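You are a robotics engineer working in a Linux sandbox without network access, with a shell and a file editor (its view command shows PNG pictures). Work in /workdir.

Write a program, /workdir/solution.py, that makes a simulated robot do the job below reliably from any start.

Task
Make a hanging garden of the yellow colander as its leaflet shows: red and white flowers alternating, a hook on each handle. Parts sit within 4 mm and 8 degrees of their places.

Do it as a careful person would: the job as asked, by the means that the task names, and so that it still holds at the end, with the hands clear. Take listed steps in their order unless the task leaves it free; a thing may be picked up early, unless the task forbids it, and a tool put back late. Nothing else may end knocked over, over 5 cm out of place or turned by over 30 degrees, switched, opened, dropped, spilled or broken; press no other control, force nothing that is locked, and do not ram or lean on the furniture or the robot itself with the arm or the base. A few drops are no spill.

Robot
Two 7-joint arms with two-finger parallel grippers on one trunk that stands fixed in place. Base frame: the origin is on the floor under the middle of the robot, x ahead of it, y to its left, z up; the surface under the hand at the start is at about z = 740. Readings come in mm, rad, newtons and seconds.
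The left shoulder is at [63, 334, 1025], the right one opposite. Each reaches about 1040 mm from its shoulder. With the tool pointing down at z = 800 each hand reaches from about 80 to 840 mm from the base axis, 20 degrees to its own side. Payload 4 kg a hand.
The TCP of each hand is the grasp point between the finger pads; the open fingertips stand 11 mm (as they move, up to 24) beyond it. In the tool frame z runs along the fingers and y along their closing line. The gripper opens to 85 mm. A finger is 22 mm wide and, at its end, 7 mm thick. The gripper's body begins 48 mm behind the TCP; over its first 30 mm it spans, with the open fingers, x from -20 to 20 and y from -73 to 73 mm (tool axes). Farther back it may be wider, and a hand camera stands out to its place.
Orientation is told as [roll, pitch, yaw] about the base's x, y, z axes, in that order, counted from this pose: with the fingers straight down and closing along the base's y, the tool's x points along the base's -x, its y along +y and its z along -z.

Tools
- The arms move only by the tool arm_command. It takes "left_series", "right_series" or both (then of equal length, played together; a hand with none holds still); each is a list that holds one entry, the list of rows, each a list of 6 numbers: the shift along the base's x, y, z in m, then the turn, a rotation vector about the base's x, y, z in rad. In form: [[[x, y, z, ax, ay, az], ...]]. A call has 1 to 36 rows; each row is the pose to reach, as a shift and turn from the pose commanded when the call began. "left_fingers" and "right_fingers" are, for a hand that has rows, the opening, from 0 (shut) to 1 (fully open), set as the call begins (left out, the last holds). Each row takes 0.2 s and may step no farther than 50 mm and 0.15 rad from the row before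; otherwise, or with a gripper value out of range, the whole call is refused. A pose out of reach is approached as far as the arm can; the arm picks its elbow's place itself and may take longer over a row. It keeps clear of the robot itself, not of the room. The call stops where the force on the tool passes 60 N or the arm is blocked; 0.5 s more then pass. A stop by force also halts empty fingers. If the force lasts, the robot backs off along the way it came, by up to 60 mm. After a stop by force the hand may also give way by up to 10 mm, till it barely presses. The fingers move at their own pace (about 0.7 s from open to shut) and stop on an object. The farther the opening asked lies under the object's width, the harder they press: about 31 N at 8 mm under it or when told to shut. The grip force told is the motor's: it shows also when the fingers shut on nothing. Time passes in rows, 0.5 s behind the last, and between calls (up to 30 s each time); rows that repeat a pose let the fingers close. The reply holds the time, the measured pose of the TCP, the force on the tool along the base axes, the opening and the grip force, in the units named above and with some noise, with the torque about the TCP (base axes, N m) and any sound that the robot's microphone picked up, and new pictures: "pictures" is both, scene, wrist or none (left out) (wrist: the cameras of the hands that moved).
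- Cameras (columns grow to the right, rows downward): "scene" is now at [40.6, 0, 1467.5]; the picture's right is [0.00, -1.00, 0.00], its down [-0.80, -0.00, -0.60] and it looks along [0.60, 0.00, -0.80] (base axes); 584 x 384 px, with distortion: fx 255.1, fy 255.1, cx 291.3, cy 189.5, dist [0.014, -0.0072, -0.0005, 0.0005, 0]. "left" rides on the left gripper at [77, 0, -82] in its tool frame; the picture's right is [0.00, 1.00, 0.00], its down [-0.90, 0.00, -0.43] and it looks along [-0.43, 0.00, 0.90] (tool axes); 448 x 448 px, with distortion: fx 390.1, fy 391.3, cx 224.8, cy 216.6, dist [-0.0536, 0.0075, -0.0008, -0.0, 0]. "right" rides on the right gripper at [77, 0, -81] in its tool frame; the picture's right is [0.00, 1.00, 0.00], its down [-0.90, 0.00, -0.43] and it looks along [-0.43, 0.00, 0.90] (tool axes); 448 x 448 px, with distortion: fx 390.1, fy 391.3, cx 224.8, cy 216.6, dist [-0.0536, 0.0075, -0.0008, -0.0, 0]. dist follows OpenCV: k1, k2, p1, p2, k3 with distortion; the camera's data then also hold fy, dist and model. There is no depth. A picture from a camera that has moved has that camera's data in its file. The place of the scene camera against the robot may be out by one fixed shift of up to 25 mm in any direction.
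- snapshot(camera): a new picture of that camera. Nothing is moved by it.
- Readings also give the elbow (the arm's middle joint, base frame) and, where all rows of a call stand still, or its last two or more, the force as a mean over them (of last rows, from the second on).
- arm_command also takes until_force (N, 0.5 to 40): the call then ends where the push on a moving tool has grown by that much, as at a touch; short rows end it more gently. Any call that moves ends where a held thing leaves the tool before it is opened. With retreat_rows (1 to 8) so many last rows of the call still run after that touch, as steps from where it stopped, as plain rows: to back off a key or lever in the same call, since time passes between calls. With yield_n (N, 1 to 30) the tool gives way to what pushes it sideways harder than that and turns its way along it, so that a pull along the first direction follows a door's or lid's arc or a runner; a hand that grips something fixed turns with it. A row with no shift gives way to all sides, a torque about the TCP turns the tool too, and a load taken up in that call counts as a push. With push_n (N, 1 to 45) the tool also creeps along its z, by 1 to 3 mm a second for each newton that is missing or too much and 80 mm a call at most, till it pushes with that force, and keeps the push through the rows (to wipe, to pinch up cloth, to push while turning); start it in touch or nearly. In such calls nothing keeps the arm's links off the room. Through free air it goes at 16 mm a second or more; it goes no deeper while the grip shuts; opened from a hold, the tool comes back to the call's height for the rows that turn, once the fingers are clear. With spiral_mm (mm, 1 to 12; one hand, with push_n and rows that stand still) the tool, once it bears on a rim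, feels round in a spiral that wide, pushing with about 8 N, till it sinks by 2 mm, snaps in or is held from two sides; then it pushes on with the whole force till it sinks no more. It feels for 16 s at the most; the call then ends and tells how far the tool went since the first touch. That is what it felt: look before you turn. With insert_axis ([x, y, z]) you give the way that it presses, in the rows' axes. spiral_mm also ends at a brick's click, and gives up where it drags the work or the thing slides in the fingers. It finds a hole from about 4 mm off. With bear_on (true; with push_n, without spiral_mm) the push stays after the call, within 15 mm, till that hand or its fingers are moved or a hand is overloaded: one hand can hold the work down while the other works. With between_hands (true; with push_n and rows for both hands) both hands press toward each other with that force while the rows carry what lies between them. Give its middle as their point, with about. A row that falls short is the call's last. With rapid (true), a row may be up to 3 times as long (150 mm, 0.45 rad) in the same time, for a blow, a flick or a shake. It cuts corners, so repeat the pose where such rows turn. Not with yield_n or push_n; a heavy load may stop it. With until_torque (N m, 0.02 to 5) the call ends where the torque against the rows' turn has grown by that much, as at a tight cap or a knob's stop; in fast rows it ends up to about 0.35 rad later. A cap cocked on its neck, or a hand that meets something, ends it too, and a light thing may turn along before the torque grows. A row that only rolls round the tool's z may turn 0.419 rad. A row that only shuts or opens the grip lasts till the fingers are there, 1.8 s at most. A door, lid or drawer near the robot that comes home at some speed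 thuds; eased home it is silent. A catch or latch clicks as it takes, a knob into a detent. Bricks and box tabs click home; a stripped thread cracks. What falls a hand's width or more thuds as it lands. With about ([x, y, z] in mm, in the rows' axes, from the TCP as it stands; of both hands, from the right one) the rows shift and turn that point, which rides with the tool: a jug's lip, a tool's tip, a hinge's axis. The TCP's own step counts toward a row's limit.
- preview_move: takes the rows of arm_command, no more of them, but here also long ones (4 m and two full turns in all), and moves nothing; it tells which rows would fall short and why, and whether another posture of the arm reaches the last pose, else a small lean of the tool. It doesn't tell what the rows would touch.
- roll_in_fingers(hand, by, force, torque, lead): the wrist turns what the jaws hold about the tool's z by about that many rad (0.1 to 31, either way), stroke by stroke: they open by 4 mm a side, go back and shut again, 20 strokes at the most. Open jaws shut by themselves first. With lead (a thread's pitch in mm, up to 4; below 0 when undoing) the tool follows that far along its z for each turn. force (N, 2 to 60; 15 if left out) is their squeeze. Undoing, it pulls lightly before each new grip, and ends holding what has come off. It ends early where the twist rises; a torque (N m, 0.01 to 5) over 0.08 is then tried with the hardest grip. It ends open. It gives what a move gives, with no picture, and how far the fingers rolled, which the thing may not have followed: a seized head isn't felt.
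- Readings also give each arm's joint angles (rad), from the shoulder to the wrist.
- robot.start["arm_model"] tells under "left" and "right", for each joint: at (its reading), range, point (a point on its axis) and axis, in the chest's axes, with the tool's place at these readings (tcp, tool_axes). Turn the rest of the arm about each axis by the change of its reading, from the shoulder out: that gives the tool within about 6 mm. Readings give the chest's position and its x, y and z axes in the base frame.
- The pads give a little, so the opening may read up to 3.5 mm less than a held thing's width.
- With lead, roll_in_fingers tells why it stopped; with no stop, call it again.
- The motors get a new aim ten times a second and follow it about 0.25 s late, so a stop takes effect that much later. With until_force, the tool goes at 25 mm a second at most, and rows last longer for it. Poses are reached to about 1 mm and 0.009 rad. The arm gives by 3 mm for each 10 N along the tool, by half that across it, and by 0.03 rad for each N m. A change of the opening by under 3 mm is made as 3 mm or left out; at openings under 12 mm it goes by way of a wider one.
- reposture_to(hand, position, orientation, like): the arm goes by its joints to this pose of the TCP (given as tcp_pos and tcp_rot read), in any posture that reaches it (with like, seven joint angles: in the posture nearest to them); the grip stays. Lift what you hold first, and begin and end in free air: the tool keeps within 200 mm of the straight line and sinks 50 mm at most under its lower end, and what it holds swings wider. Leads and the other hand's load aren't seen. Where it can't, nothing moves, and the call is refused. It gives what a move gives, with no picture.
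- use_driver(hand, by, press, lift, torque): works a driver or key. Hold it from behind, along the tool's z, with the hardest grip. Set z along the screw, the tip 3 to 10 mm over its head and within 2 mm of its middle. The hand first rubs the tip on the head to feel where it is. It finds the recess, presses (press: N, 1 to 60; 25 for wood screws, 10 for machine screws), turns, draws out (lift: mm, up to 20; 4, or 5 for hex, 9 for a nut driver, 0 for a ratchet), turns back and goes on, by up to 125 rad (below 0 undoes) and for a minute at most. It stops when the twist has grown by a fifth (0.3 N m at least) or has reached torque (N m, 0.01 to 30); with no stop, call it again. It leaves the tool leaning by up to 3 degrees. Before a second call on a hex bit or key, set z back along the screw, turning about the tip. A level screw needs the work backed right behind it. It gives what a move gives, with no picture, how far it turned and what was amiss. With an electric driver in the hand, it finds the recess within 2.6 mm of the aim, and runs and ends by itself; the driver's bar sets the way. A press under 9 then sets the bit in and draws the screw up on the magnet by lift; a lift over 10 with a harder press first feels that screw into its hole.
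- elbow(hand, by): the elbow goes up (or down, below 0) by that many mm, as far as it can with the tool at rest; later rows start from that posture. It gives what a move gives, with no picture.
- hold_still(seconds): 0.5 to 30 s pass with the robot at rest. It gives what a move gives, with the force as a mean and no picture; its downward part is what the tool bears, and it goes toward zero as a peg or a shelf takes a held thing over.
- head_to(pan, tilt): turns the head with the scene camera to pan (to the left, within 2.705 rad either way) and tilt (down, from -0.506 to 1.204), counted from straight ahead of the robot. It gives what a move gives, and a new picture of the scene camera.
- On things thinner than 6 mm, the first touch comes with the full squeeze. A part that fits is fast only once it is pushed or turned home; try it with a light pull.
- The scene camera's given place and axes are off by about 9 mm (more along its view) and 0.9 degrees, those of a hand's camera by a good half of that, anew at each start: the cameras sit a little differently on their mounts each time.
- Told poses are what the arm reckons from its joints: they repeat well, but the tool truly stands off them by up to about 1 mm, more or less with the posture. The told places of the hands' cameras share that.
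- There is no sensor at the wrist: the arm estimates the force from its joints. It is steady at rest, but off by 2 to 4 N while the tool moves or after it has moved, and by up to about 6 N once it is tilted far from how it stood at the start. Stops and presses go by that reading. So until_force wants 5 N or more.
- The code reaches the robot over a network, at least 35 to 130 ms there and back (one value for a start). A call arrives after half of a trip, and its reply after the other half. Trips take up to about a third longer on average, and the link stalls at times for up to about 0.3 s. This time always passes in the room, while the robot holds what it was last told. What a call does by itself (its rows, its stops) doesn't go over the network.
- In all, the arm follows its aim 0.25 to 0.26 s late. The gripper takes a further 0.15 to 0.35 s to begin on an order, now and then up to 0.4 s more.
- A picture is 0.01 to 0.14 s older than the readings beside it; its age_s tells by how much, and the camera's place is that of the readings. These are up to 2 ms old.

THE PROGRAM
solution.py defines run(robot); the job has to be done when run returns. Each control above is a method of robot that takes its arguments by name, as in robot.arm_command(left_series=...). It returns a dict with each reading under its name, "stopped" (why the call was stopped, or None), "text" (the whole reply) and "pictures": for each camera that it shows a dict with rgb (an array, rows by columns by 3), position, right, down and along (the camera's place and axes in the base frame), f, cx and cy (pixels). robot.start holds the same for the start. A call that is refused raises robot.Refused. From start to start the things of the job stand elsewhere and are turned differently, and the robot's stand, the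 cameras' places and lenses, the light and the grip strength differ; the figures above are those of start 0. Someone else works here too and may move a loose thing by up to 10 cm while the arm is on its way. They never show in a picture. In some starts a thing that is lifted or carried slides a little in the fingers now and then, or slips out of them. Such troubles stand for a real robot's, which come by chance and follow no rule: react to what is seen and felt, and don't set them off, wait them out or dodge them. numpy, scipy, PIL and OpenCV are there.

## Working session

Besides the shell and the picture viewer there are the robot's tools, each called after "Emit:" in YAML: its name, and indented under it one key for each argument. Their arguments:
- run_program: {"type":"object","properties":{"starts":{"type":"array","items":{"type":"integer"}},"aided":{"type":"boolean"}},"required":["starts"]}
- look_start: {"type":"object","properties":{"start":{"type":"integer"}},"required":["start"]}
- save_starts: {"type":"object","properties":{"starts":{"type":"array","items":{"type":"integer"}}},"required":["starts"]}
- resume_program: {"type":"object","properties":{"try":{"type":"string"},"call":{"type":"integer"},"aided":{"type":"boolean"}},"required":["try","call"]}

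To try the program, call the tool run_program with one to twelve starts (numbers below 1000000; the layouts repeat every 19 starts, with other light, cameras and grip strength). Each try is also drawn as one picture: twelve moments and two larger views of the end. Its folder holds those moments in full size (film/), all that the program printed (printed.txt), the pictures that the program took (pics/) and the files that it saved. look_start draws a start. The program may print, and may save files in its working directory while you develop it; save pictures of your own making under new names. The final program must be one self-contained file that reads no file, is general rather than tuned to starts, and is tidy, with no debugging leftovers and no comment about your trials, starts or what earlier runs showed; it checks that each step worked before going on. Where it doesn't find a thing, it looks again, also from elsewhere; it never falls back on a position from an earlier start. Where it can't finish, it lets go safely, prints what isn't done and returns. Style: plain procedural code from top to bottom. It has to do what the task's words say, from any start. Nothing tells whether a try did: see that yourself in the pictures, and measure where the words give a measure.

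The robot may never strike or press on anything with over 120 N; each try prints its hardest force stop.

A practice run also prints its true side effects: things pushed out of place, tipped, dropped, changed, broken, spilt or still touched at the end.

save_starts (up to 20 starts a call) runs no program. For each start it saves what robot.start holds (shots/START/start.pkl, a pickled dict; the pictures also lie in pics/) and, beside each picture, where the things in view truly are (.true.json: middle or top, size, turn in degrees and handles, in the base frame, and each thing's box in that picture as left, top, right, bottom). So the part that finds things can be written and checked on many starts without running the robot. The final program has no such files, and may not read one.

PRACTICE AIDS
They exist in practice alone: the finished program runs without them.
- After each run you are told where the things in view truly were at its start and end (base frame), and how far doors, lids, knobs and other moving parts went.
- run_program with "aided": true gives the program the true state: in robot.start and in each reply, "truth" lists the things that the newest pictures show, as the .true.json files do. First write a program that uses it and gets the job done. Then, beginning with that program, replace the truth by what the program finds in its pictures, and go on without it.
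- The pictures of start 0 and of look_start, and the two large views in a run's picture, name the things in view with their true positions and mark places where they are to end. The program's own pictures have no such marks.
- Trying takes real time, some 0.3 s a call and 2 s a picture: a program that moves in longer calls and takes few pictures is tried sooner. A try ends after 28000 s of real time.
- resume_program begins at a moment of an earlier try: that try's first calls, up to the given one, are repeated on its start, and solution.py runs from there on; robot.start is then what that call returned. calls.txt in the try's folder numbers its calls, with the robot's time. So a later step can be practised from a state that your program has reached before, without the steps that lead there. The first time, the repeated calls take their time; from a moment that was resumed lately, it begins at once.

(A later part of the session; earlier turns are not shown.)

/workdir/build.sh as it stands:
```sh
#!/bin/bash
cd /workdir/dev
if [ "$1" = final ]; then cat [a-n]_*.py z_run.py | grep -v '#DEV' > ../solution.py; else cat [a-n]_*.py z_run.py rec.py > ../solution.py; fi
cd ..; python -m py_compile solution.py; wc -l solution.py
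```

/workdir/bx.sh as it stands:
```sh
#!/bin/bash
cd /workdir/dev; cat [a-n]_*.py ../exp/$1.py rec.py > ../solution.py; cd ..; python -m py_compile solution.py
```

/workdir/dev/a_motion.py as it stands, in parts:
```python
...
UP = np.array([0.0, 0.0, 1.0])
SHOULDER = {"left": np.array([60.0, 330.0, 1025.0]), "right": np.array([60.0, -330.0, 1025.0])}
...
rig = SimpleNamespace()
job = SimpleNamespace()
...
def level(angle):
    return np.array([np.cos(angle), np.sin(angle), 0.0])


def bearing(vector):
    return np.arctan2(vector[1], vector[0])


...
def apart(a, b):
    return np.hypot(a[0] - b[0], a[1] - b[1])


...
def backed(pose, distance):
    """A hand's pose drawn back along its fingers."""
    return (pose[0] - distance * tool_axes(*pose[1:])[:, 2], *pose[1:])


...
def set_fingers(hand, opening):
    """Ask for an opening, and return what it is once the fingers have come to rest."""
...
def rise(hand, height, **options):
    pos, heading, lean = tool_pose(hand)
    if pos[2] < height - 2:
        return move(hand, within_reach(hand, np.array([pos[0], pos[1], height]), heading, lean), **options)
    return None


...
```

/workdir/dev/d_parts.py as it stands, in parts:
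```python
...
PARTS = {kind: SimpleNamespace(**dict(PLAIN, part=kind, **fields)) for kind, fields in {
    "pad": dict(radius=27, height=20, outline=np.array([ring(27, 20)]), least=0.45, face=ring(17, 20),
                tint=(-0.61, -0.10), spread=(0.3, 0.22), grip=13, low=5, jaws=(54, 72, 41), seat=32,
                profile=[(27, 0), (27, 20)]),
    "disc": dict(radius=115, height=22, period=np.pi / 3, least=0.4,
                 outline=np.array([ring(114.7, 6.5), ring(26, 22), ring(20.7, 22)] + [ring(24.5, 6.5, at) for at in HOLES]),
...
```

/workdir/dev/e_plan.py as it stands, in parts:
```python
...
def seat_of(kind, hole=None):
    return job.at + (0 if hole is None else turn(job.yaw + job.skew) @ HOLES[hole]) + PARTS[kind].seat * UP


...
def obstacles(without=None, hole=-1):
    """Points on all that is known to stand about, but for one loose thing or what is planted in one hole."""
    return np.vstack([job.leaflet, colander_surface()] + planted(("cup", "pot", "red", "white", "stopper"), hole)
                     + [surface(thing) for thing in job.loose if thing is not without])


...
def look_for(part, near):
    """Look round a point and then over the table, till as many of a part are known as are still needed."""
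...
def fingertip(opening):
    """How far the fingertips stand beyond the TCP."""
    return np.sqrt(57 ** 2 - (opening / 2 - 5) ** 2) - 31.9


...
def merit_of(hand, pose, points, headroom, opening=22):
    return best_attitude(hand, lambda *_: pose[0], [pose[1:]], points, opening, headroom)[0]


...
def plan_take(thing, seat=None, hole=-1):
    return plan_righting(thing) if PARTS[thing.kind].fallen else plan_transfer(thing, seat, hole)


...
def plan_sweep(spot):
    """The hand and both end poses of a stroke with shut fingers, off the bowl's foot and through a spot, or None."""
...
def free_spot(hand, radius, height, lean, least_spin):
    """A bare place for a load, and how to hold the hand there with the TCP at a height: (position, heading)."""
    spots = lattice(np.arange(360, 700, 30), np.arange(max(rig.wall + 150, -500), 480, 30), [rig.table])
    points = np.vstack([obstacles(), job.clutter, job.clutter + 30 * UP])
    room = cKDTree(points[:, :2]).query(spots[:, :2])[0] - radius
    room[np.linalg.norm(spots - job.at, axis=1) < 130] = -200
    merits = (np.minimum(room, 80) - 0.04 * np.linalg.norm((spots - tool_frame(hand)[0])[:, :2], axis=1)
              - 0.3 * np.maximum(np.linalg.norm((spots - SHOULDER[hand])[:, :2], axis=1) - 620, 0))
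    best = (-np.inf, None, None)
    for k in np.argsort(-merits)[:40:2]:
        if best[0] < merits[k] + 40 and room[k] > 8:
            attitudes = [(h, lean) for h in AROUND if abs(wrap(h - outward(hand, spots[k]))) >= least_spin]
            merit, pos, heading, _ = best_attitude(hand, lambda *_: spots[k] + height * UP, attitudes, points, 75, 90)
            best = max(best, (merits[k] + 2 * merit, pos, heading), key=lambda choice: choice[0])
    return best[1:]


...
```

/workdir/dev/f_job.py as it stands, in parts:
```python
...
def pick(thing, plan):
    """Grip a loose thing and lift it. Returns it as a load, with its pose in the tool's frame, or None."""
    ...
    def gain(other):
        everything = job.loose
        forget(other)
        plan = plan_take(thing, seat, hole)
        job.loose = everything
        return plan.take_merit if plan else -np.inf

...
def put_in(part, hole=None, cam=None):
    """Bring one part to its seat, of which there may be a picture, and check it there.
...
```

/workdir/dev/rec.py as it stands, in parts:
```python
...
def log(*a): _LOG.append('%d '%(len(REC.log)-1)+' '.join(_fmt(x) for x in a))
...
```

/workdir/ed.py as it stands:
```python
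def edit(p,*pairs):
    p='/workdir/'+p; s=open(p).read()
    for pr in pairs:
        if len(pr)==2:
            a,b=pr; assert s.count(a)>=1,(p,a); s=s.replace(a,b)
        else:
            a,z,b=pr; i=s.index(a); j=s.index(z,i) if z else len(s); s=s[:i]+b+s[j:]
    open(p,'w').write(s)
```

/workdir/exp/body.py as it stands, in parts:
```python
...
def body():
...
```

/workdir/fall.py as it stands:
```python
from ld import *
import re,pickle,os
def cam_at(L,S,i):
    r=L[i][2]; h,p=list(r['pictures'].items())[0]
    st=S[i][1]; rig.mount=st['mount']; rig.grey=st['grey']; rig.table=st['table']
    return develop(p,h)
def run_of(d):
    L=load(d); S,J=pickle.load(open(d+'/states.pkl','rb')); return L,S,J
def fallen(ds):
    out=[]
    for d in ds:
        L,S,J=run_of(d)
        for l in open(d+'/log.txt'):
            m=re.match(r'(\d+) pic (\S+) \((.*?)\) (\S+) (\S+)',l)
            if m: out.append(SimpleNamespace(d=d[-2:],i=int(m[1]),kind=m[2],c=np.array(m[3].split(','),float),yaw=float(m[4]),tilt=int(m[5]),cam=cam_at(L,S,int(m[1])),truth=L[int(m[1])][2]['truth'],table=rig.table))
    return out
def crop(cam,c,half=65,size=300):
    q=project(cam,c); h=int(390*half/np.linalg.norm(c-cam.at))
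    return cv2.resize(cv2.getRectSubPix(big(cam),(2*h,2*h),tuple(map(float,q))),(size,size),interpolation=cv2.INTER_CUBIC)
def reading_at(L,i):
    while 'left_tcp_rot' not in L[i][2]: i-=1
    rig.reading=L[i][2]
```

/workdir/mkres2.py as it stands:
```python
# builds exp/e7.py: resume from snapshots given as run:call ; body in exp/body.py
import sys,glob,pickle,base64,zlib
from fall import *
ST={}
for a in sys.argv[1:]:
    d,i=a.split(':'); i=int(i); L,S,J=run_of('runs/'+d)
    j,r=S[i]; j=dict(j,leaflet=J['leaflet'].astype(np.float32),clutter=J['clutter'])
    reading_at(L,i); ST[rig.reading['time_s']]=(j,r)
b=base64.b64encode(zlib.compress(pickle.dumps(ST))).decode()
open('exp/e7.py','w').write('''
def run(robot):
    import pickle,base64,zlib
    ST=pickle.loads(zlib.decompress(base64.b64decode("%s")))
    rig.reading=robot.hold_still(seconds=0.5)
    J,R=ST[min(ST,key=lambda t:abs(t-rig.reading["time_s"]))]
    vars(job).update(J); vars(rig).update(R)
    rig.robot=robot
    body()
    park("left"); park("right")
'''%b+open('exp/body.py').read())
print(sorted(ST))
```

```bash
cd /workdir && cat > t115.py <<'EOF'
exec(open('t114.py').read().split("print([k for")[0])
from multiprocessing import Pool
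def sweeps(spot, leans, slants, shapes):
    points, plans = obstacles(), []
    points = points[(np.abs(np.linalg.norm((points - job.at)[:, :2], axis=1) - 133) > 14) | (points[:, 2] > rig.table + 120)]
    for hand, side, (nearest_in, length), lean, slant in product(SHOULDER, (1, -1), shapes, leans, slants):
        out = bearing(spot - job.at) - 0.4 * side
        deepest = job.at + max(0.9 * apart(spot, job.at) - 22, nearest_in) * level(out) + 15 * UP
        heading, ahead = out + np.pi * (lean > 0) + slant, level(out + side * np.pi / 2)
        way = [backed((deepest + along * ahead, heading - side * along / 290, lean), fingertip(0))
               for along in np.linspace(-50, length, 8)]
        merit=1e9
        for pose in way[::-1] + [backed(way[0], 65)]:
            merit=min(merit,merit_of(hand, pose, points, 0, 0))
            if merit<=0: break
        if merit > 0:
            merit += 0.1 * length - nearest_in - 12 * abs(side * slant + 0.3) - 4 * ahead[0]
            plans.append((round(merit), hand[0], side,nearest_in,length,lean,round(slant,2)))
    return max(plans) if plans else None
job.loose=[]
def one(a):
    at,yaw,b=a
    job.at=np.array([*at,740.]); job.yaw=yaw
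    spot=job.at+105*level(np.radians(b))+20*UP
    old=sweeps(spot,(-0.9,1.05,1.2),np.arange(-0.75,0.8,0.15),((80,140),(80,100),(90,100)))
    new=old or sweeps(spot,(-0.6,-0.75,-0.9,-1.05,0.75,0.9,1.05,1.2,1.35),np.arange(-1.5,1.55,0.15),((80,100),(90,100),(100,90)))
    return at,round(yaw,1),b,'old' if old else new
A=[(at,yaw,b) for at,yaw in (((559,18),1.57),((450,-20),0.),((600,-20),0.),((500,200),0.)) for b in range(0,360,30)]
with Pool(4) as P:
    for r in P.imap(one,A):
        if r[3]!='old': print(r)
EOF
nproc; time python t115.py
```

```text
2
((559, 18), 1.6, 0, None)
((559, 18), 1.6, 180, None)
((450, -20), 0.0, 0, None)
((450, -20), 0.0, 150, None)
((450, -20), 0.0, 180, None)
((450, -20), 0.0, 210, None)
((600, -20), 0.0, 0, None)
((600, -20), 0.0, 30, None)
((600, -20), 0.0, 180, (-91, 'r', 1, 100, 90, -0.9, np.float64(-0.0)))
((600, -20), 0.0, 330, None)
((500, 200), 0.0, 0, None)
((500, 200), 0.0, 180, None)
real	0m17.415s
user	0m33.906s
sys	0m0.148s
```

```bash
cd /workdir && grep -n "free_spot\|lay_down" dev/*.py | cut -c1-170; grep -n "DEV" dev/f_job.py | cut -c1-200 | head -40; cat dev/rec.py | cut -c1-180 | head -70
```

```text
dev/e_plan.py:346:def free_spot(hand, radius, height, lean, least_spin):
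dev/f_job.py:141:def lay_down(lean, slack=15):
dev/f_job.py:149:        goal, heading = free_spot(hand, shape.radius, height, lean, 1.6 * wrong_way_round)
dev/f_job.py:215:        return lay_down(attitude[1], 60)
dev/f_job.py:270:    look_for(load.kind, lay_down(lean))
dev/f_job.py:324:        look_for(PARTS[blocker.kind].part, lay_down(plan.put_lean))
dev/f_job.py:403:            near = lay_down(plan.put_lean)
dev/z_run.py:50:                lay_down(np.clip(tool_pose(job.load.hand)[2], 0.0, 0.9), 100)
27:        log('  garden', place[:2] - job.at[:2], np.degrees(turned), score)  #DEV
30:        log('  drain', fit and (fit[0] - job.at, np.degrees(wrap(fit[1] - job.yaw, np.pi / 3))))  #DEV
83:        log('  seen', seen and (seen.at - thing.at, seen.score))  #DEV
95:    log('  close', place - thing.at, score, true(shape.part, place))  #DEV
103:        log('  STOPPED EARLY', tool_frame(hand)[0] - goal, rig.reading["stopped"])  #DEV
106:    log('  grip', held, rig.reading[hand + "_gripper_force"], tool_frame(hand)[0] - goal)  #DEV
125:    log('  held', between_fingers(part, cam), load.colour, true(part, tool_frame(load.hand)[0] + tool_frame(load.hand)[1] @ load.foot))  #DEV
128:        log('  LOST', load.kind, rig.reading[load.hand + "_opening"])  #DEV
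150:        log('  lay down', goal, heading, lean)  #DEV
158:        log('  laid', tool_frame(hand)[0] - goal, rig.reading["stopped"])  #DEV
187:    log('SWEPT', tool_frame(hand)[0] - end[0], rig.reading["stopped"], rig.reading[hand + "_contact_force"])  #DEV
196:    log('FETCH', part, plan)  #DEV
207:    log('  reached', tool_frame(hand)[0] - pos, rig.reading["stopped"])  #DEV
211:        log('  grip', rig.reading[hand + "_opening"], rig.reading[hand + "_gripper_force"])  #DEV
228:    log('  disc in hand', _ - foot, np.degrees(wrap(bearing(axes[:, 0]) - bearing(tool @ job.load.axes[:, 0]))), score)  #DEV
264:                log('  down', tool_frame(hand)[0] - aim()[0], rig.reading["stopped"], rig.reading[hand + "_contact_force"])  #DEV
287:    log('  seated', place - seat, np.degrees(skew), score, error, true(kind, seat))  #DEV
322:    log('ASIDE', blocker, merit, plan)  #DEV
340:    log('UNDER', angle, hand, heading, lean, [spot - job.at for spot in spots if apart(spot, target) < 75])  #DEV
398:        log(thing.kind, hole, thing.at[:2], plan.hand, np.degrees([plan.heading, getattr(plan, 'put_heading', 0)]).round(), plan.lean, plan.put_lean, plan.take_merit, plan.merit, rig.reading["time


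# ---- development recorder
import pickle as _pk, traceback as _tb, copy as _cp
_LOG=[]
def _fmt(v):
    if isinstance(v,(float,np.floating)): return '%.2f'%v
    if isinstance(v,np.ndarray): return '['+' '.join('%.1f'%x for x in v.ravel())+']'
    if isinstance(v,(list,tuple)): return '('+', '.join(_fmt(x) for x in v)+')'
    if isinstance(v,SimpleNamespace): return _fmt([(k,x) for k,x in vars(v).items()])
    return str(v)
def log(*a): _LOG.append('%d '%(len(REC.log)-1)+' '.join(_fmt(x) for x in a))
_NAMES={'pad':'drain pad','disc':'cork','cup':'watering cup','pot':'little clay pot','stopper':'stopper','red':'red fl','white':'white fl','hook':'steel hook','colander':'colander'
def true(kind,foot,fresh=False):
    T=[r['truth'] for n,k,r in REC.log if r.get('truth')]
    if not T: return ''
    T=[t for t in T[-1] if _NAMES[kind] in t['name']]
    if not T: return 'T none'
    t=min(T,key=lambda t:np.linalg.norm(np.array(t['centre'])-foot-[0,0,t['size'][2]/2]))
    if fresh: return 'C%s tilt %d'%(_fmt(np.array(t['centre'])-foot-PARTS[kind].height/2*UP),t['tilt'])
    return 'T%s yaw %.0f tilt %d'%(_fmt(np.array([*t['centre'][:2],t['foot_top_z'][0]])-foot),t['yaw'],t['tilt'])
class _Rec:
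    def __init__(s,robot):
        s._r=robot; s.start=robot.start; s.Refused=robot.Refused; s.log=[('start',{},robot.start)]; s.states={}
    def __getattr__(s,n):
        f=getattr(s._r,n)
        def g(**k):
            r=f(**k); s.log.append((n,k,r))
            if r.get('stopped') and not k.get('until_force'): log('STOP',n,r['stopped'])
            if n=='snapshot': s.states[len(s.log)-1]=_cp.deepcopy(({a:b for a,b in vars(job).items() if a not in('leaflet','clutter')},{a:b for a,b in vars(rig).items() if a not in
            return r
        return g
_run=run
def run(robot):
    global REC
    REC=_Rec(robot)
    try: _run(REC)
    except Exception: print(_tb.format_exc()[-700:])
    finally:
        _pk.dump(REC.log,open('log.pkl','wb')); open('log.txt','w').write('\n'.join(_LOG)+'\n')
        _pk.dump((REC.states,vars(job)),open('states.pkl','wb'))
```

```bash
cd /workdir && python - <<'EOF'
from ed import edit
edit('dev/e_plan.py',
 ("def free_spot(hand, radius, height, lean, least_spin):","def free_spot(hand, radius, height, lean, least_spin, far_from):"),
 ("    room[np.linalg.norm(spots - job.at, axis=1) < 130] = -200\n",
  "    for centre, distance in [(job.at, 130)] + [(point, 230) for point in far_from]:\n"
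  "        room[np.linalg.norm((spots - centre)[:, :2], axis=1) < distance] = -200\n"))
edit('dev/f_job.py',
 ("def lay_down(lean, slack=15):","def lay_down(lean, slack=15, far_from=()):"),
 ("1.6 * wrong_way_round)","1.6 * wrong_way_round, far_from)"))
EOF
sed -n 165,218p dev/f_job.py; sed -n 308,412p dev/f_job.py
```

```text
def pinch(hand, opening):
    """Close the fingers from an opening on, step by step, till they press lightly. False if they meet nothing."""
    for asked in np.arange(opening, 13, -3.5):
        set_fingers(hand, asked)
        if rig.reading[hand + "_gripper_force"] > 0.6:
            return True
    return False


def sweep(spot):
    """Push what lies at a spot under the bowl out into the open. Returns where to look for it then, or None if it can't."""
    untried = apart(spot, job.at) < 160 and spot[2] < rig.table + 50 and all(apart(spot, old) > 12 for old in job.swept)
    plan = untried and plan_sweep(spot)
    if not plan:
        return None
    (hand, start, end), before = plan, backed(plan[1], 65)
    job.swept.append(spot)
    take_turn(hand)
    set_fingers(hand, 0)
    if not (cross(hand, *before) or move(hand, *before, until_force=10) or move(hand, *start, step=8, until_force=8)):
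        move(hand, *end, step=8, until_force=7)
    log('SWEPT', tool_frame(hand)[0] - end[0], rig.reading["stopped"], rig.reading[hand + "_contact_force"])  #DEV
    back_off(hand, 90)
    rise(hand, rig.table + 200)
    return end[0]


def fetch(part, body, floor):
    """Bring a part that lies anyhow, given as points on it, to a bare place. Returns where to look for it then."""
    plan = plan_fetch(body, floor)
    log('FETCH', part, plan)  #DEV
    if plan is None:
        swept_to = sweep(body.mean(0))
        if swept_to is None:
            raise RuntimeError("a %s lies out of reach" % part)
        return swept_to
    hand, (pos, *attitude), before = plan.hand, plan.pose, backed(plan.pose, 65)
    take_turn(hand)
    set_fingers(hand, plan.opening)
    if not (cross(hand, *before) or move(hand, within_reach(hand, *before), *attitude, until_force=10)):
        move(hand, pos, *attitude, step=8, until_force=8)
    log('  reached', tool_frame(hand)[0] - pos, rig.reading["stopped"])  #DEV
    arrived = np.linalg.norm(tool_frame(hand)[0] - pos) < 9
    if arrived and (pinch(hand, min(plan.width - 3, 45)) if part in SOFT else set_fingers(hand, 0) > 10):
        tool = tool_axes(*attitude)
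        log('  grip', rig.reading[hand + "_opening"], rig.reading[hand + "_gripper_force"])  #DEV
        job.load = SimpleNamespace(kind=part, hand=hand, foot=(body[:, 2].min() - pos[2]) * tool[2], axes=tool.T, width=14,
                                   colour=part in SOFT and between_fingers(part, snapshot(hand)))
        lift(hand, body)
        return lay_down(attitude[1], 60)
    set_fingers(hand, plan.opening)
    back_off(hand, 50)
    job.failures.append((hand, pos, *attitude))


def clear_the_way(thing, seat, hole):
    """Set aside the loose part that most hinders taking a thing. False if that does not help."""
    def gain(other):
        everything = job.loose
        forget(other)
        plan = plan_take(thing, seat, hole)
        job.loose = everything
        return plan.take_merit if plan else -np.inf

    near = [other for other in job.loose if 0 < apart(other.at, thing.at) < 190 and PARTS[other.kind].radius < 50]
    merit, blocker = max(((gain(other), other) for other in near), key=lambda pair: pair[0], default=(0, None))
    plan = merit > 14 and plan_take(blocker)
    log('ASIDE', blocker, merit, plan)  #DEV
    if plan and pick(blocker, plan):
        look_for(PARTS[blocker.kind].part, lay_down(plan.put_lean))
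    return bool(plan)


def spots_under_bowl(part, angle):
    """Where a slanted look from one side shows a part's colour on the table under the bowl."""
    target, points, choices = job.at + 95 * level(angle) + 22 * UP, obstacles(), []
    for hand, (facing, lean), slant in product(SHOULDER, ((angle, -0.25), (angle + np.pi, 1.15)), (0, 0.4, -0.4)):
        pose = target - tool_axes(facing + slant, lean) @ (CAMERA_AT + CAMERA_ALONG * 380), facing + slant, lean
        choices.append((merit_of(hand, pose, points, 40, 85) - 10 * abs(slant), hand, *pose[1:]))
    merit, hand, heading, lean = max(choices)
    if merit < 0:
        return []
    cam = mark_colours(view(hand, target, 380, heading - outward(hand, target), lean), part)
    marks = ndimage.binary_opening((cam.marks == 1) & (leafy(cam) | (part not in ("red", "white"))))
    spots = [unproject(cam, [middle_of(blob)], target[2])[0] for blob in blobs(marks, least=120)]
    log('UNDER', angle, hand, heading, lean, [spot - job.at for spot in spots if apart(spot, target) < 75])  #DEV
    return [spot for spot in spots if apart(spot, target) < 75]


def search_garden(part):
    """Look under and into the colander for a lost part and bring it out, unless it is a pot that has found a hole.

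    Returns where to look for it then, or None if it is not there.
    """
    hand = min(SHOULDER, key=lambda hand: apart(SHOULDER[hand], job.at))
    cam = view_seat(part, None, hand)
    pots = find_things(part, cam, seat_of(part)[2]) if part == "pot" else []
    job.done += [(part, hole) for hole in range(6) if (part, hole) not in job.done and nearest(pots, seat_of(part, hole), 3)]
    if not missing(part):
        return job.at
    for spot in (spot for angle in AROUND[::6] for spot in spots_under_bowl(part, angle)):
        swept_to = sweep(spot)
        if swept_to is not None:
            return swept_to
    floor = rig.table + (130.5 if ("disc", None) in job.done else 30)
    body = fit_stray(part, [mark_colours(view(hand, job.at + 150 * UP, 340, spin, lean), part)
                            for spin, lean in ((0, 1.0), (0, LOOK_DOWN), (1.6, -0.1), (0, -0.1), (-1.6, -0.1))], floor)
    return None if body is None else fetch(part, body, floor)


def put_in(part, hole=None, cam=None):
    """Bring one part to its seat, of which there may be a picture, and check it there.

    A fallen part is stood up first, and one that sits badly is taken again.
    """
    near, corrections = job.at, 0
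    for _ in range(18):
        seated = cam and check_seat(part, hole, cam)
        if seated and seated.error <= min(1 + 0.3 * corrections, 2):
            job.done.append((part, hole))
            job.skew += seated.skew
        if (part, hole) in job.done:
            return
        if not seated:
            look_for(part, near)
            taken_to = search_garden(part) if missing(part) and PARTS[part].profile else None
            if taken_to is not None:
                near, cam = taken_to, view_seat(part, hole, min(rig.out))
                continue
        seat, corrections = seat_of(part, hole), corrections + bool(seated)
        plans = [(plan_take(thing, seat, hole), thing) for thing in ([seated] if seated else loose(part))]
        plan, thing = max((pair for pair in plans if pair[0]), default=(None, None),
                          key=lambda pair: pair[0].merit + 10 * (pair[0].hand in rig.out))
        near, cam = thing.at if plan else near, None
        if plan and not seated and plan.take_merit < 10 and clear_the_way(thing, seat, hole):
            continue
        awkward = [thing for thing in loose(part) if PARTS[thing.kind].fallen or apart(thing.at, job.at) < 190]
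        if awkward and PARTS[part].profile and not seated and (plan is None or plan.take_merit < -5):
            forget(awkward[0])
            near = fetch(part, surface(awkward[0]), rig.table)
            continue
        if plan is None:
            raise RuntimeError("no %s was found within reach" % part)
        log(thing.kind, hole, thing.at[:2], plan.hand, np.degrees([plan.heading, getattr(plan, 'put_heading', 0)]).round(), plan.lean, plan.put_lean, plan.take_merit, plan.merit, rig.reading["time_s"])  #DEV
        if not pick(thing, plan):
            job.failures.append((plan.hand, thing.at, plan.heading, plan.lean))
            cam = seated and view_seat(part, hole, plan.hand)
        elif PARTS[thing.kind].fallen:
            near = lay_down(plan.put_lean)
        elif set_in(plan.put_heading, hole):
            cam = snapshot(plan.hand)
            if part != "disc":
                follow_colander(cam)
        else:
            job.failures.append((plan.hand, seat, plan.put_heading, plan.lean))
            cam = view_seat(part, hole, plan.hand)
    raise RuntimeError("the %s could not be put in" % part)
```

```bash
cd /workdir && python - <<'EOF'
from ed import edit
edit('dev/f_job.py',
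('''def sweep(spot):
    """Push what lies at a spot under the bowl out into the open. Returns where to look for it then, or None if it can't."""
    untried = apart(spot, job.at) < 160 and spot[2] < rig.table + 50 and all(apart(spot, old) > 12 for old in job.swept)
    plan = untried and plan_sweep(spot)
    if not plan:
        return None
''','''def neighbours(spot):
    """The small loose parts round a spot, the nearest first."""
    near = [thing for thing in job.loose if 0 < apart(thing.at, spot) < 190 and PARTS[thing.kind].radius < 50]
    return sorted(near, key=lambda thing: apart(thing.at, spot))


def set_aside(thing, far_from=()):
    """Try to move a loose part to a bare place, which may have to be far from some points. False if it is out of reach."""
    plan = plan_take(thing)
    log('ASIDE', thing, plan)  #DEV
    if plan is None or plan.take_merit < -10:
        return False
    if pick(thing, plan):
        look_for(PARTS[thing.kind].part, lay_down(plan.put_lean, far_from=far_from))
    return True


def dislodge(spot):
    """Sweep what lies at a spot on the table out from under the bowl, or else make room round it.

    Returns where to look for it then, or None if neither can be done.
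    """
    if spot[2] > rig.table + 50:
        return None
    plan = apart(spot, job.at) < 160 and all(apart(spot, old) > 12 for old in job.swept) and plan_sweep(spot)
    if not plan:
        return spot if any(set_aside(thing, [spot]) for thing in neighbours(spot)) else None
'''),
('''        swept_to = sweep(body.mean(0))
        if swept_to is None:
            raise RuntimeError("a %s lies out of reach" % part)
        return swept_to
''','''        moved_to = dislodge(body.mean(0))
        if moved_to is None:
            raise RuntimeError("a %s lies out of reach" % part)
        return moved_to
'''),
('''        swept_to = sweep(spot)
        if swept_to is not None:
            return swept_to
''','''        moved_to = dislodge(spot)
        if moved_to is not None:
            return moved_to
'''),
('''    near = [other for other in job.loose if 0 < apart(other.at, thing.at) < 190 and PARTS[other.kind].radius < 50]
    merit, blocker = max(((gain(other), other) for other in near), key=lambda pair: pair[0], default=(0, None))
    plan = merit > 14 and plan_take(blocker)
    log('ASIDE', blocker, merit, plan)  #DEV
    if plan and pick(blocker, plan):
        look_for(PARTS[blocker.kind].part, lay_down(plan.put_lean))
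    return bool(plan)
''','''    gains = [(gain(other), other) for other in neighbours(thing.at)]
    merit, blocker = max(gains, key=lambda pair: pair[0], default=(0, None))
    return merit > 14 and set_aside(blocker)
'''))
EOF
./build.sh
```

```text
1985 solution.py
```

Emit:
run_program:
  starts: [114]

```text
start 114: the program ran to its end; ended at 1308 s after 792 calls; force stops 0; side effects: none; picture: runs/062_start114/film.png
truly, at the start (base frame, mm): yellow colander middle [560.0, 18.0, 805.0], turned -88.0 degrees; blue cup stopper middle [830.0, 306.0, 756.0], turned 171.0 degrees; cork pot disc middle [450.0, 331.0, 751.0], turned 163.0 degrees; clay watering cup middle [900.0, 300.0, 780.0], turned 84.0 degrees; round drain pad middle [749.0, 377.0, 750.0], turned -85.0 degrees; white flower plug middle [686.0, -425.0, 788.0], turned -122.0 degrees; red flower plug middle [356.0, -323.0, 788.0], turned -10.0 degrees; little clay pot middle [471.0, -536.0, 767.0], turned -153.0 degrees; white flower plug middle [493.0, -325.0, 788.0], turned -171.0 degrees; little clay pot middle [586.0, -457.0, 767.0], turned 166.0 degrees; red flower plug middle [524.0, -229.0, 788.0], turned -61.0 degrees; little clay pot middle [601.0, -273.0, 767.0], turned -90.0 degrees; large steel hook middle [748.0, -278.0, 770.0], turned -72.0 degrees; little clay pot middle [628.0, -188.0, 767.0], turned 120.0 degrees; red flower plug middle [747.0, -12.0, 788.0], turned 85.0 degrees; little clay pot middle [574.0, -369.0, 767.0], turned 85.0 degrees
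truly, at the end (base frame, mm): yellow colander middle [560.0, 18.0, 805.0], turned -88.0 degrees; blue cup stopper middle [561.0, 18.0, 911.0], turned 136.0 degrees; cork pot disc middle [560.0, 19.0, 875.0], turned 153.0 degrees; clay watering cup middle [560.0, 18.0, 864.0], turned 50.0 degrees; white flower plug middle [601.0, -45.0, 882.0], turned 20.0 degrees; red flower plug middle [519.0, 83.0, 882.0], turned -2.0 degrees; little clay pot middle [595.0, 88.0, 857.0], turned -63.0 degrees; white flower plug middle [596.0, 89.0, 882.0], turned -151.0 degrees; little clay pot middle [519.0, 83.0, 857.0], turned 156.0 degrees; red flower plug middle [637.0, 22.0, 882.0], turned -132.0 degrees; little clay pot middle [524.0, -49.0, 857.0], turned -60.0 degrees; large steel hook middle [565.0, -118.0, 845.0], turned -89.0 degrees; little clay pot middle [483.0, 15.0, 857.0], turned 90.0 degrees; red flower plug middle [523.0, -49.0, 882.0], turned 50.0 degrees; little clay pot middle [601.0, -46.0, 857.0], turned -166.0 degrees; little clay pot middle [636.0, 22.0, 857.0], turned 62.0 degrees
The hanging garden is finished.
```

```bash
cd /workdir && grep -n -E "LOST|ASIDE|FETCH|SWEPT|UNDER|lying|upturned|STOP|lay down|laid|reached" runs/062_start114/log.txt | cut -c1-260 | head -40
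```

```text
95:318 STOP arm_command stopped in row 4 (right hand): the held thing left the tool; the commanded pose is now the measured one
97:321   LOST pot 46.10
104:336   looked (right, 601.01, -275.68, 0.10, 0.44) ((lying pot, [606.7 -222.7], 0.63))
105:336 ASIDE ((kind, red), (at, [522.9 -229.8 739.4]), (yaw, 1.37), (score, 0.75)) ((merit, 50.36), (take_merit, 25.38), (hand, right), (heading, 0.52), (lean, 0.30), (put_heading, 0.52), (put_lean, 0.30))
109:349   lay down [450.0 -200.0 819.2] 0.35 0.30
111:354   laid [-0.3 -0.3 -0.7] None
113:360 lying pot 2 [606.7 -222.7] right [87.0 0.0] 0.15 1.47 21.98 15.86 588.40
117:372   lay down [360.0 130.0 784.0] 1.22 1.47
120:378   laid [1.0 2.8 0.7] None
173:527 STOP arm_command stopped in row 5 (right hand): the held thing left the tool; the commanded pose is now the measured one
186:563 STOP reposture_to stopped (right hand): the held thing left the tool; the commanded pose is now the measured one
```

```bash
cd /workdir && python - <<'EOF'
from fall import *
L,S,J=run_of('runs/062_start114')
ks=sorted(S); 
for k in ks:
    if 300<k<450: print(k,len(S[k][0]['done']),[ (t.kind,t.at[:2].round().tolist()) for t in S[k][0]['loose'] if 'pot' in t.kind])
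print(S[ks[-1]][1].keys(), S[ks[-1]][0].keys())
EOF
grep -n "rig\.\(aim\|out\|sent\|commanded\)" dev/a_motion.py | head -20
```

```text
305 7 [('pot', [601.0, -276.0])]
311 8 [('pot', [601.0, -276.0])]
313 8 [('pot', [601.0, -274.0])]
321 8 []
326 8 []
330 8 []
334 8 []
336 8 []
341 8 [('lying pot', [607.0, -223.0])]
343 8 [('lying pot', [607.0, -223.0])]
348 8 [('lying pot', [607.0, -223.0])]
352 8 [('lying pot', [607.0, -223.0])]
360 8 [('lying pot', [607.0, -223.0])]
365 8 [('lying pot', [607.0, -223.0])]
367 8 [('lying pot', [608.0, -224.0])]
376 8 []
390 8 []
395 8 [('pot', [364.0, 142.0])]
397 8 [('pot', [364.0, 142.0])]
400 8 []
405 8 [('pot', [327.0, 186.0])]
407 8 [('pot', [327.0, 186.0])]
416 8 []
420 8 []
426 8 []
436 9 []
438 9 []
443 9 []
448 9 []
dict_keys(['out', 'table', 'wall', 'ranges', 'mount', 'grey']) dict_keys(['loose', 'done', 'hung', 'failures', 'swept', 'skew', 'load', 'block', 'at', 'yaw', 'lost_at'])
230:    if hand in rig.out:
232:        rig.out.remove(hand)
238:    rig.out.add(hand)
```

```bash
cd /workdir && cp exp/body.py exp/body_shove.py && cat > exp/body.py <<'EOF'
def body():
    hole=min(range(6),key=lambda k:apart(seat_of('pot',k),(524,-49)))
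    job.done=[('pad',None),('disc',None),('cup',None)]+[('pot',k) for k in range(6) if k!=hole]
    job.failures=[]; job.load=None
    rise('right',rig.table+300); set_fingers('right',85)
    try: put_in('pot',hole); log('X done')
    except RuntimeError as e: log('X FAILED',e)
EOF
python mkres2.py 062_start114:334 && ./bx.sh e7
```

```text
[547.2]
```

Emit:
resume_program:
  try: "061_start114"
  call: 340

```text
start 114: the program ran to its end; ended at 887 s after 155 calls; force stops 0; side effects: none; picture: runs/063_start114/film.png
truly, at the start (base frame, mm): yellow colander middle [560.0, 18.0, 805.0], turned -88.0 degrees; blue cup stopper middle [830.0, 306.0, 756.0], turned 171.0 degrees; cork pot disc middle [450.0, 331.0, 751.0], turned 163.0 degrees; clay watering cup middle [900.0, 300.0, 780.0], turned 84.0 degrees; round drain pad middle [749.0, 377.0, 750.0], turned -85.0 degrees; white flower plug middle [686.0, -425.0, 788.0], turned -122.0 degrees; red flower plug middle [356.0, -323.0, 788.0], turned -10.0 degrees; little clay pot middle [471.0, -536.0, 767.0], turned -153.0 degrees; white flower plug middle [493.0, -325.0, 788.0], turned -171.0 degrees; little clay pot middle [586.0, -457.0, 767.0], turned 166.0 degrees; red flower plug middle [524.0, -229.0, 788.0], turned -61.0 degrees; little clay pot middle [601.0, -273.0, 767.0], turned -90.0 degrees; large steel hook middle [748.0, -278.0, 770.0], turned -72.0 degrees; little clay pot middle [628.0, -188.0, 767.0], turned 120.0 degrees; red flower plug middle [747.0, -12.0, 788.0], turned 85.0 degrees; little clay pot middle [574.0, -369.0, 767.0], turned 85.0 degrees
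truly, at the end (base frame, mm): yellow colander middle [559.0, 18.0, 805.0], turned -88.0 degrees; blue cup stopper middle [830.0, 306.0, 756.0], turned 171.0 degrees; cork pot disc middle [560.0, 19.0, 875.0], turned 153.0 degrees; clay watering cup middle [559.0, 18.0, 864.0], turned 54.0 degrees; white flower plug middle [686.0, -425.0, 788.0], turned -122.0 degrees; red flower plug middle [356.0, -323.0, 788.0], turned -10.0 degrees; little clay pot middle [595.0, 89.0, 857.0], turned -58.0 degrees; white flower plug middle [493.0, -325.0, 788.0], turned -171.0 degrees; little clay pot middle [518.0, 84.0, 857.0], turned 156.0 degrees; red flower plug middle [423.0, -441.0, 788.0], turned -112.0 degrees; little clay pot middle [484.0, 16.0, 857.0], turned -85.0 degrees; large steel hook middle [748.0, -278.0, 770.0], turned -72.0 degrees; little clay pot middle [525.0, -49.0, 857.0], turned -85.0 degrees; red flower plug middle [747.0, -12.0, 788.0], turned 85.0 degrees; little clay pot middle [600.0, -45.0, 857.0], turned -166.0 degrees; little clay pot middle [638.0, 22.0, 857.0], turned 61.0 degrees
```

```bash
cd /workdir && grep -E "LOST|ASIDE|FETCH|SWEPT|UNDER|lying|upturned|STOP|lay down|laid|reached|X " runs/063_start114/log.txt | cut -c1-230 | head -30; ./build.sh final && python lint.py 125; grep -c DEV solution.py; cp solution.py final_064.py; rm -rf dev_bak_064; cp -r dev dev_bak_064
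```

```text
43   looked (right, 300, -200, 1.20, 0.30) ((lying pot, [540.6 -108.9], 0.51))
43 FETCH pot None
43 ASIDE ((kind, red), (at, [524.6 -230.0 739.4]), (yaw, 1.35), (score, 0.62)) ((merit, 50.36), (take_merit, 25.38), (hand, right), (heading, 0.52), (lean, 0.30), (put_heading, 0.52), (put_lean, 0.30))
57   lay down [420.0 -440.0 818.8] 5.93 0.30
62   laid [0.1 -0.2 -0.2] None
71   looked (right, 529.87, -121.35, 0.42, 0.44) ((lying pot, [538.9 -108.4], 0.46))
71 FETCH pot ((merit, -13.25), (hand, right), (pose, ([518.2 -133.5 767.6], 0.87, 0.60)), (opening, 62.00), (width, 45.12))
76   reached [0.1 -0.1 -0.1] None
79   lay down [450.0 -200.0 767.6] 5.93 0.60
84   laid [0.1 -0.9 0.1] stopped in row 20 (right hand): the force on the tool changed by as much as was asked; the commanded pose now lies on the row's line, as far along as the tool got
90   looked (right, 450.00, -200.00, 0.32, 0.44) ((lying pot, [481.0 -212.1], 0.77))
90 lying pot 2 [481.0 -212.1] left [340.0 0.0] 0.05 1.37 24.86 19.34 752.30
106   lay down [420.0 -170.0 785.2] 5.24 1.37
113   laid [0.2 -1.2 0.7] stopped in row 13 (left hand): the force on the tool changed by as much as was asked; the commanded pose now lies on the row's line, as far along as the tool got
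150 X done
1898 solution.py
long []
0
```

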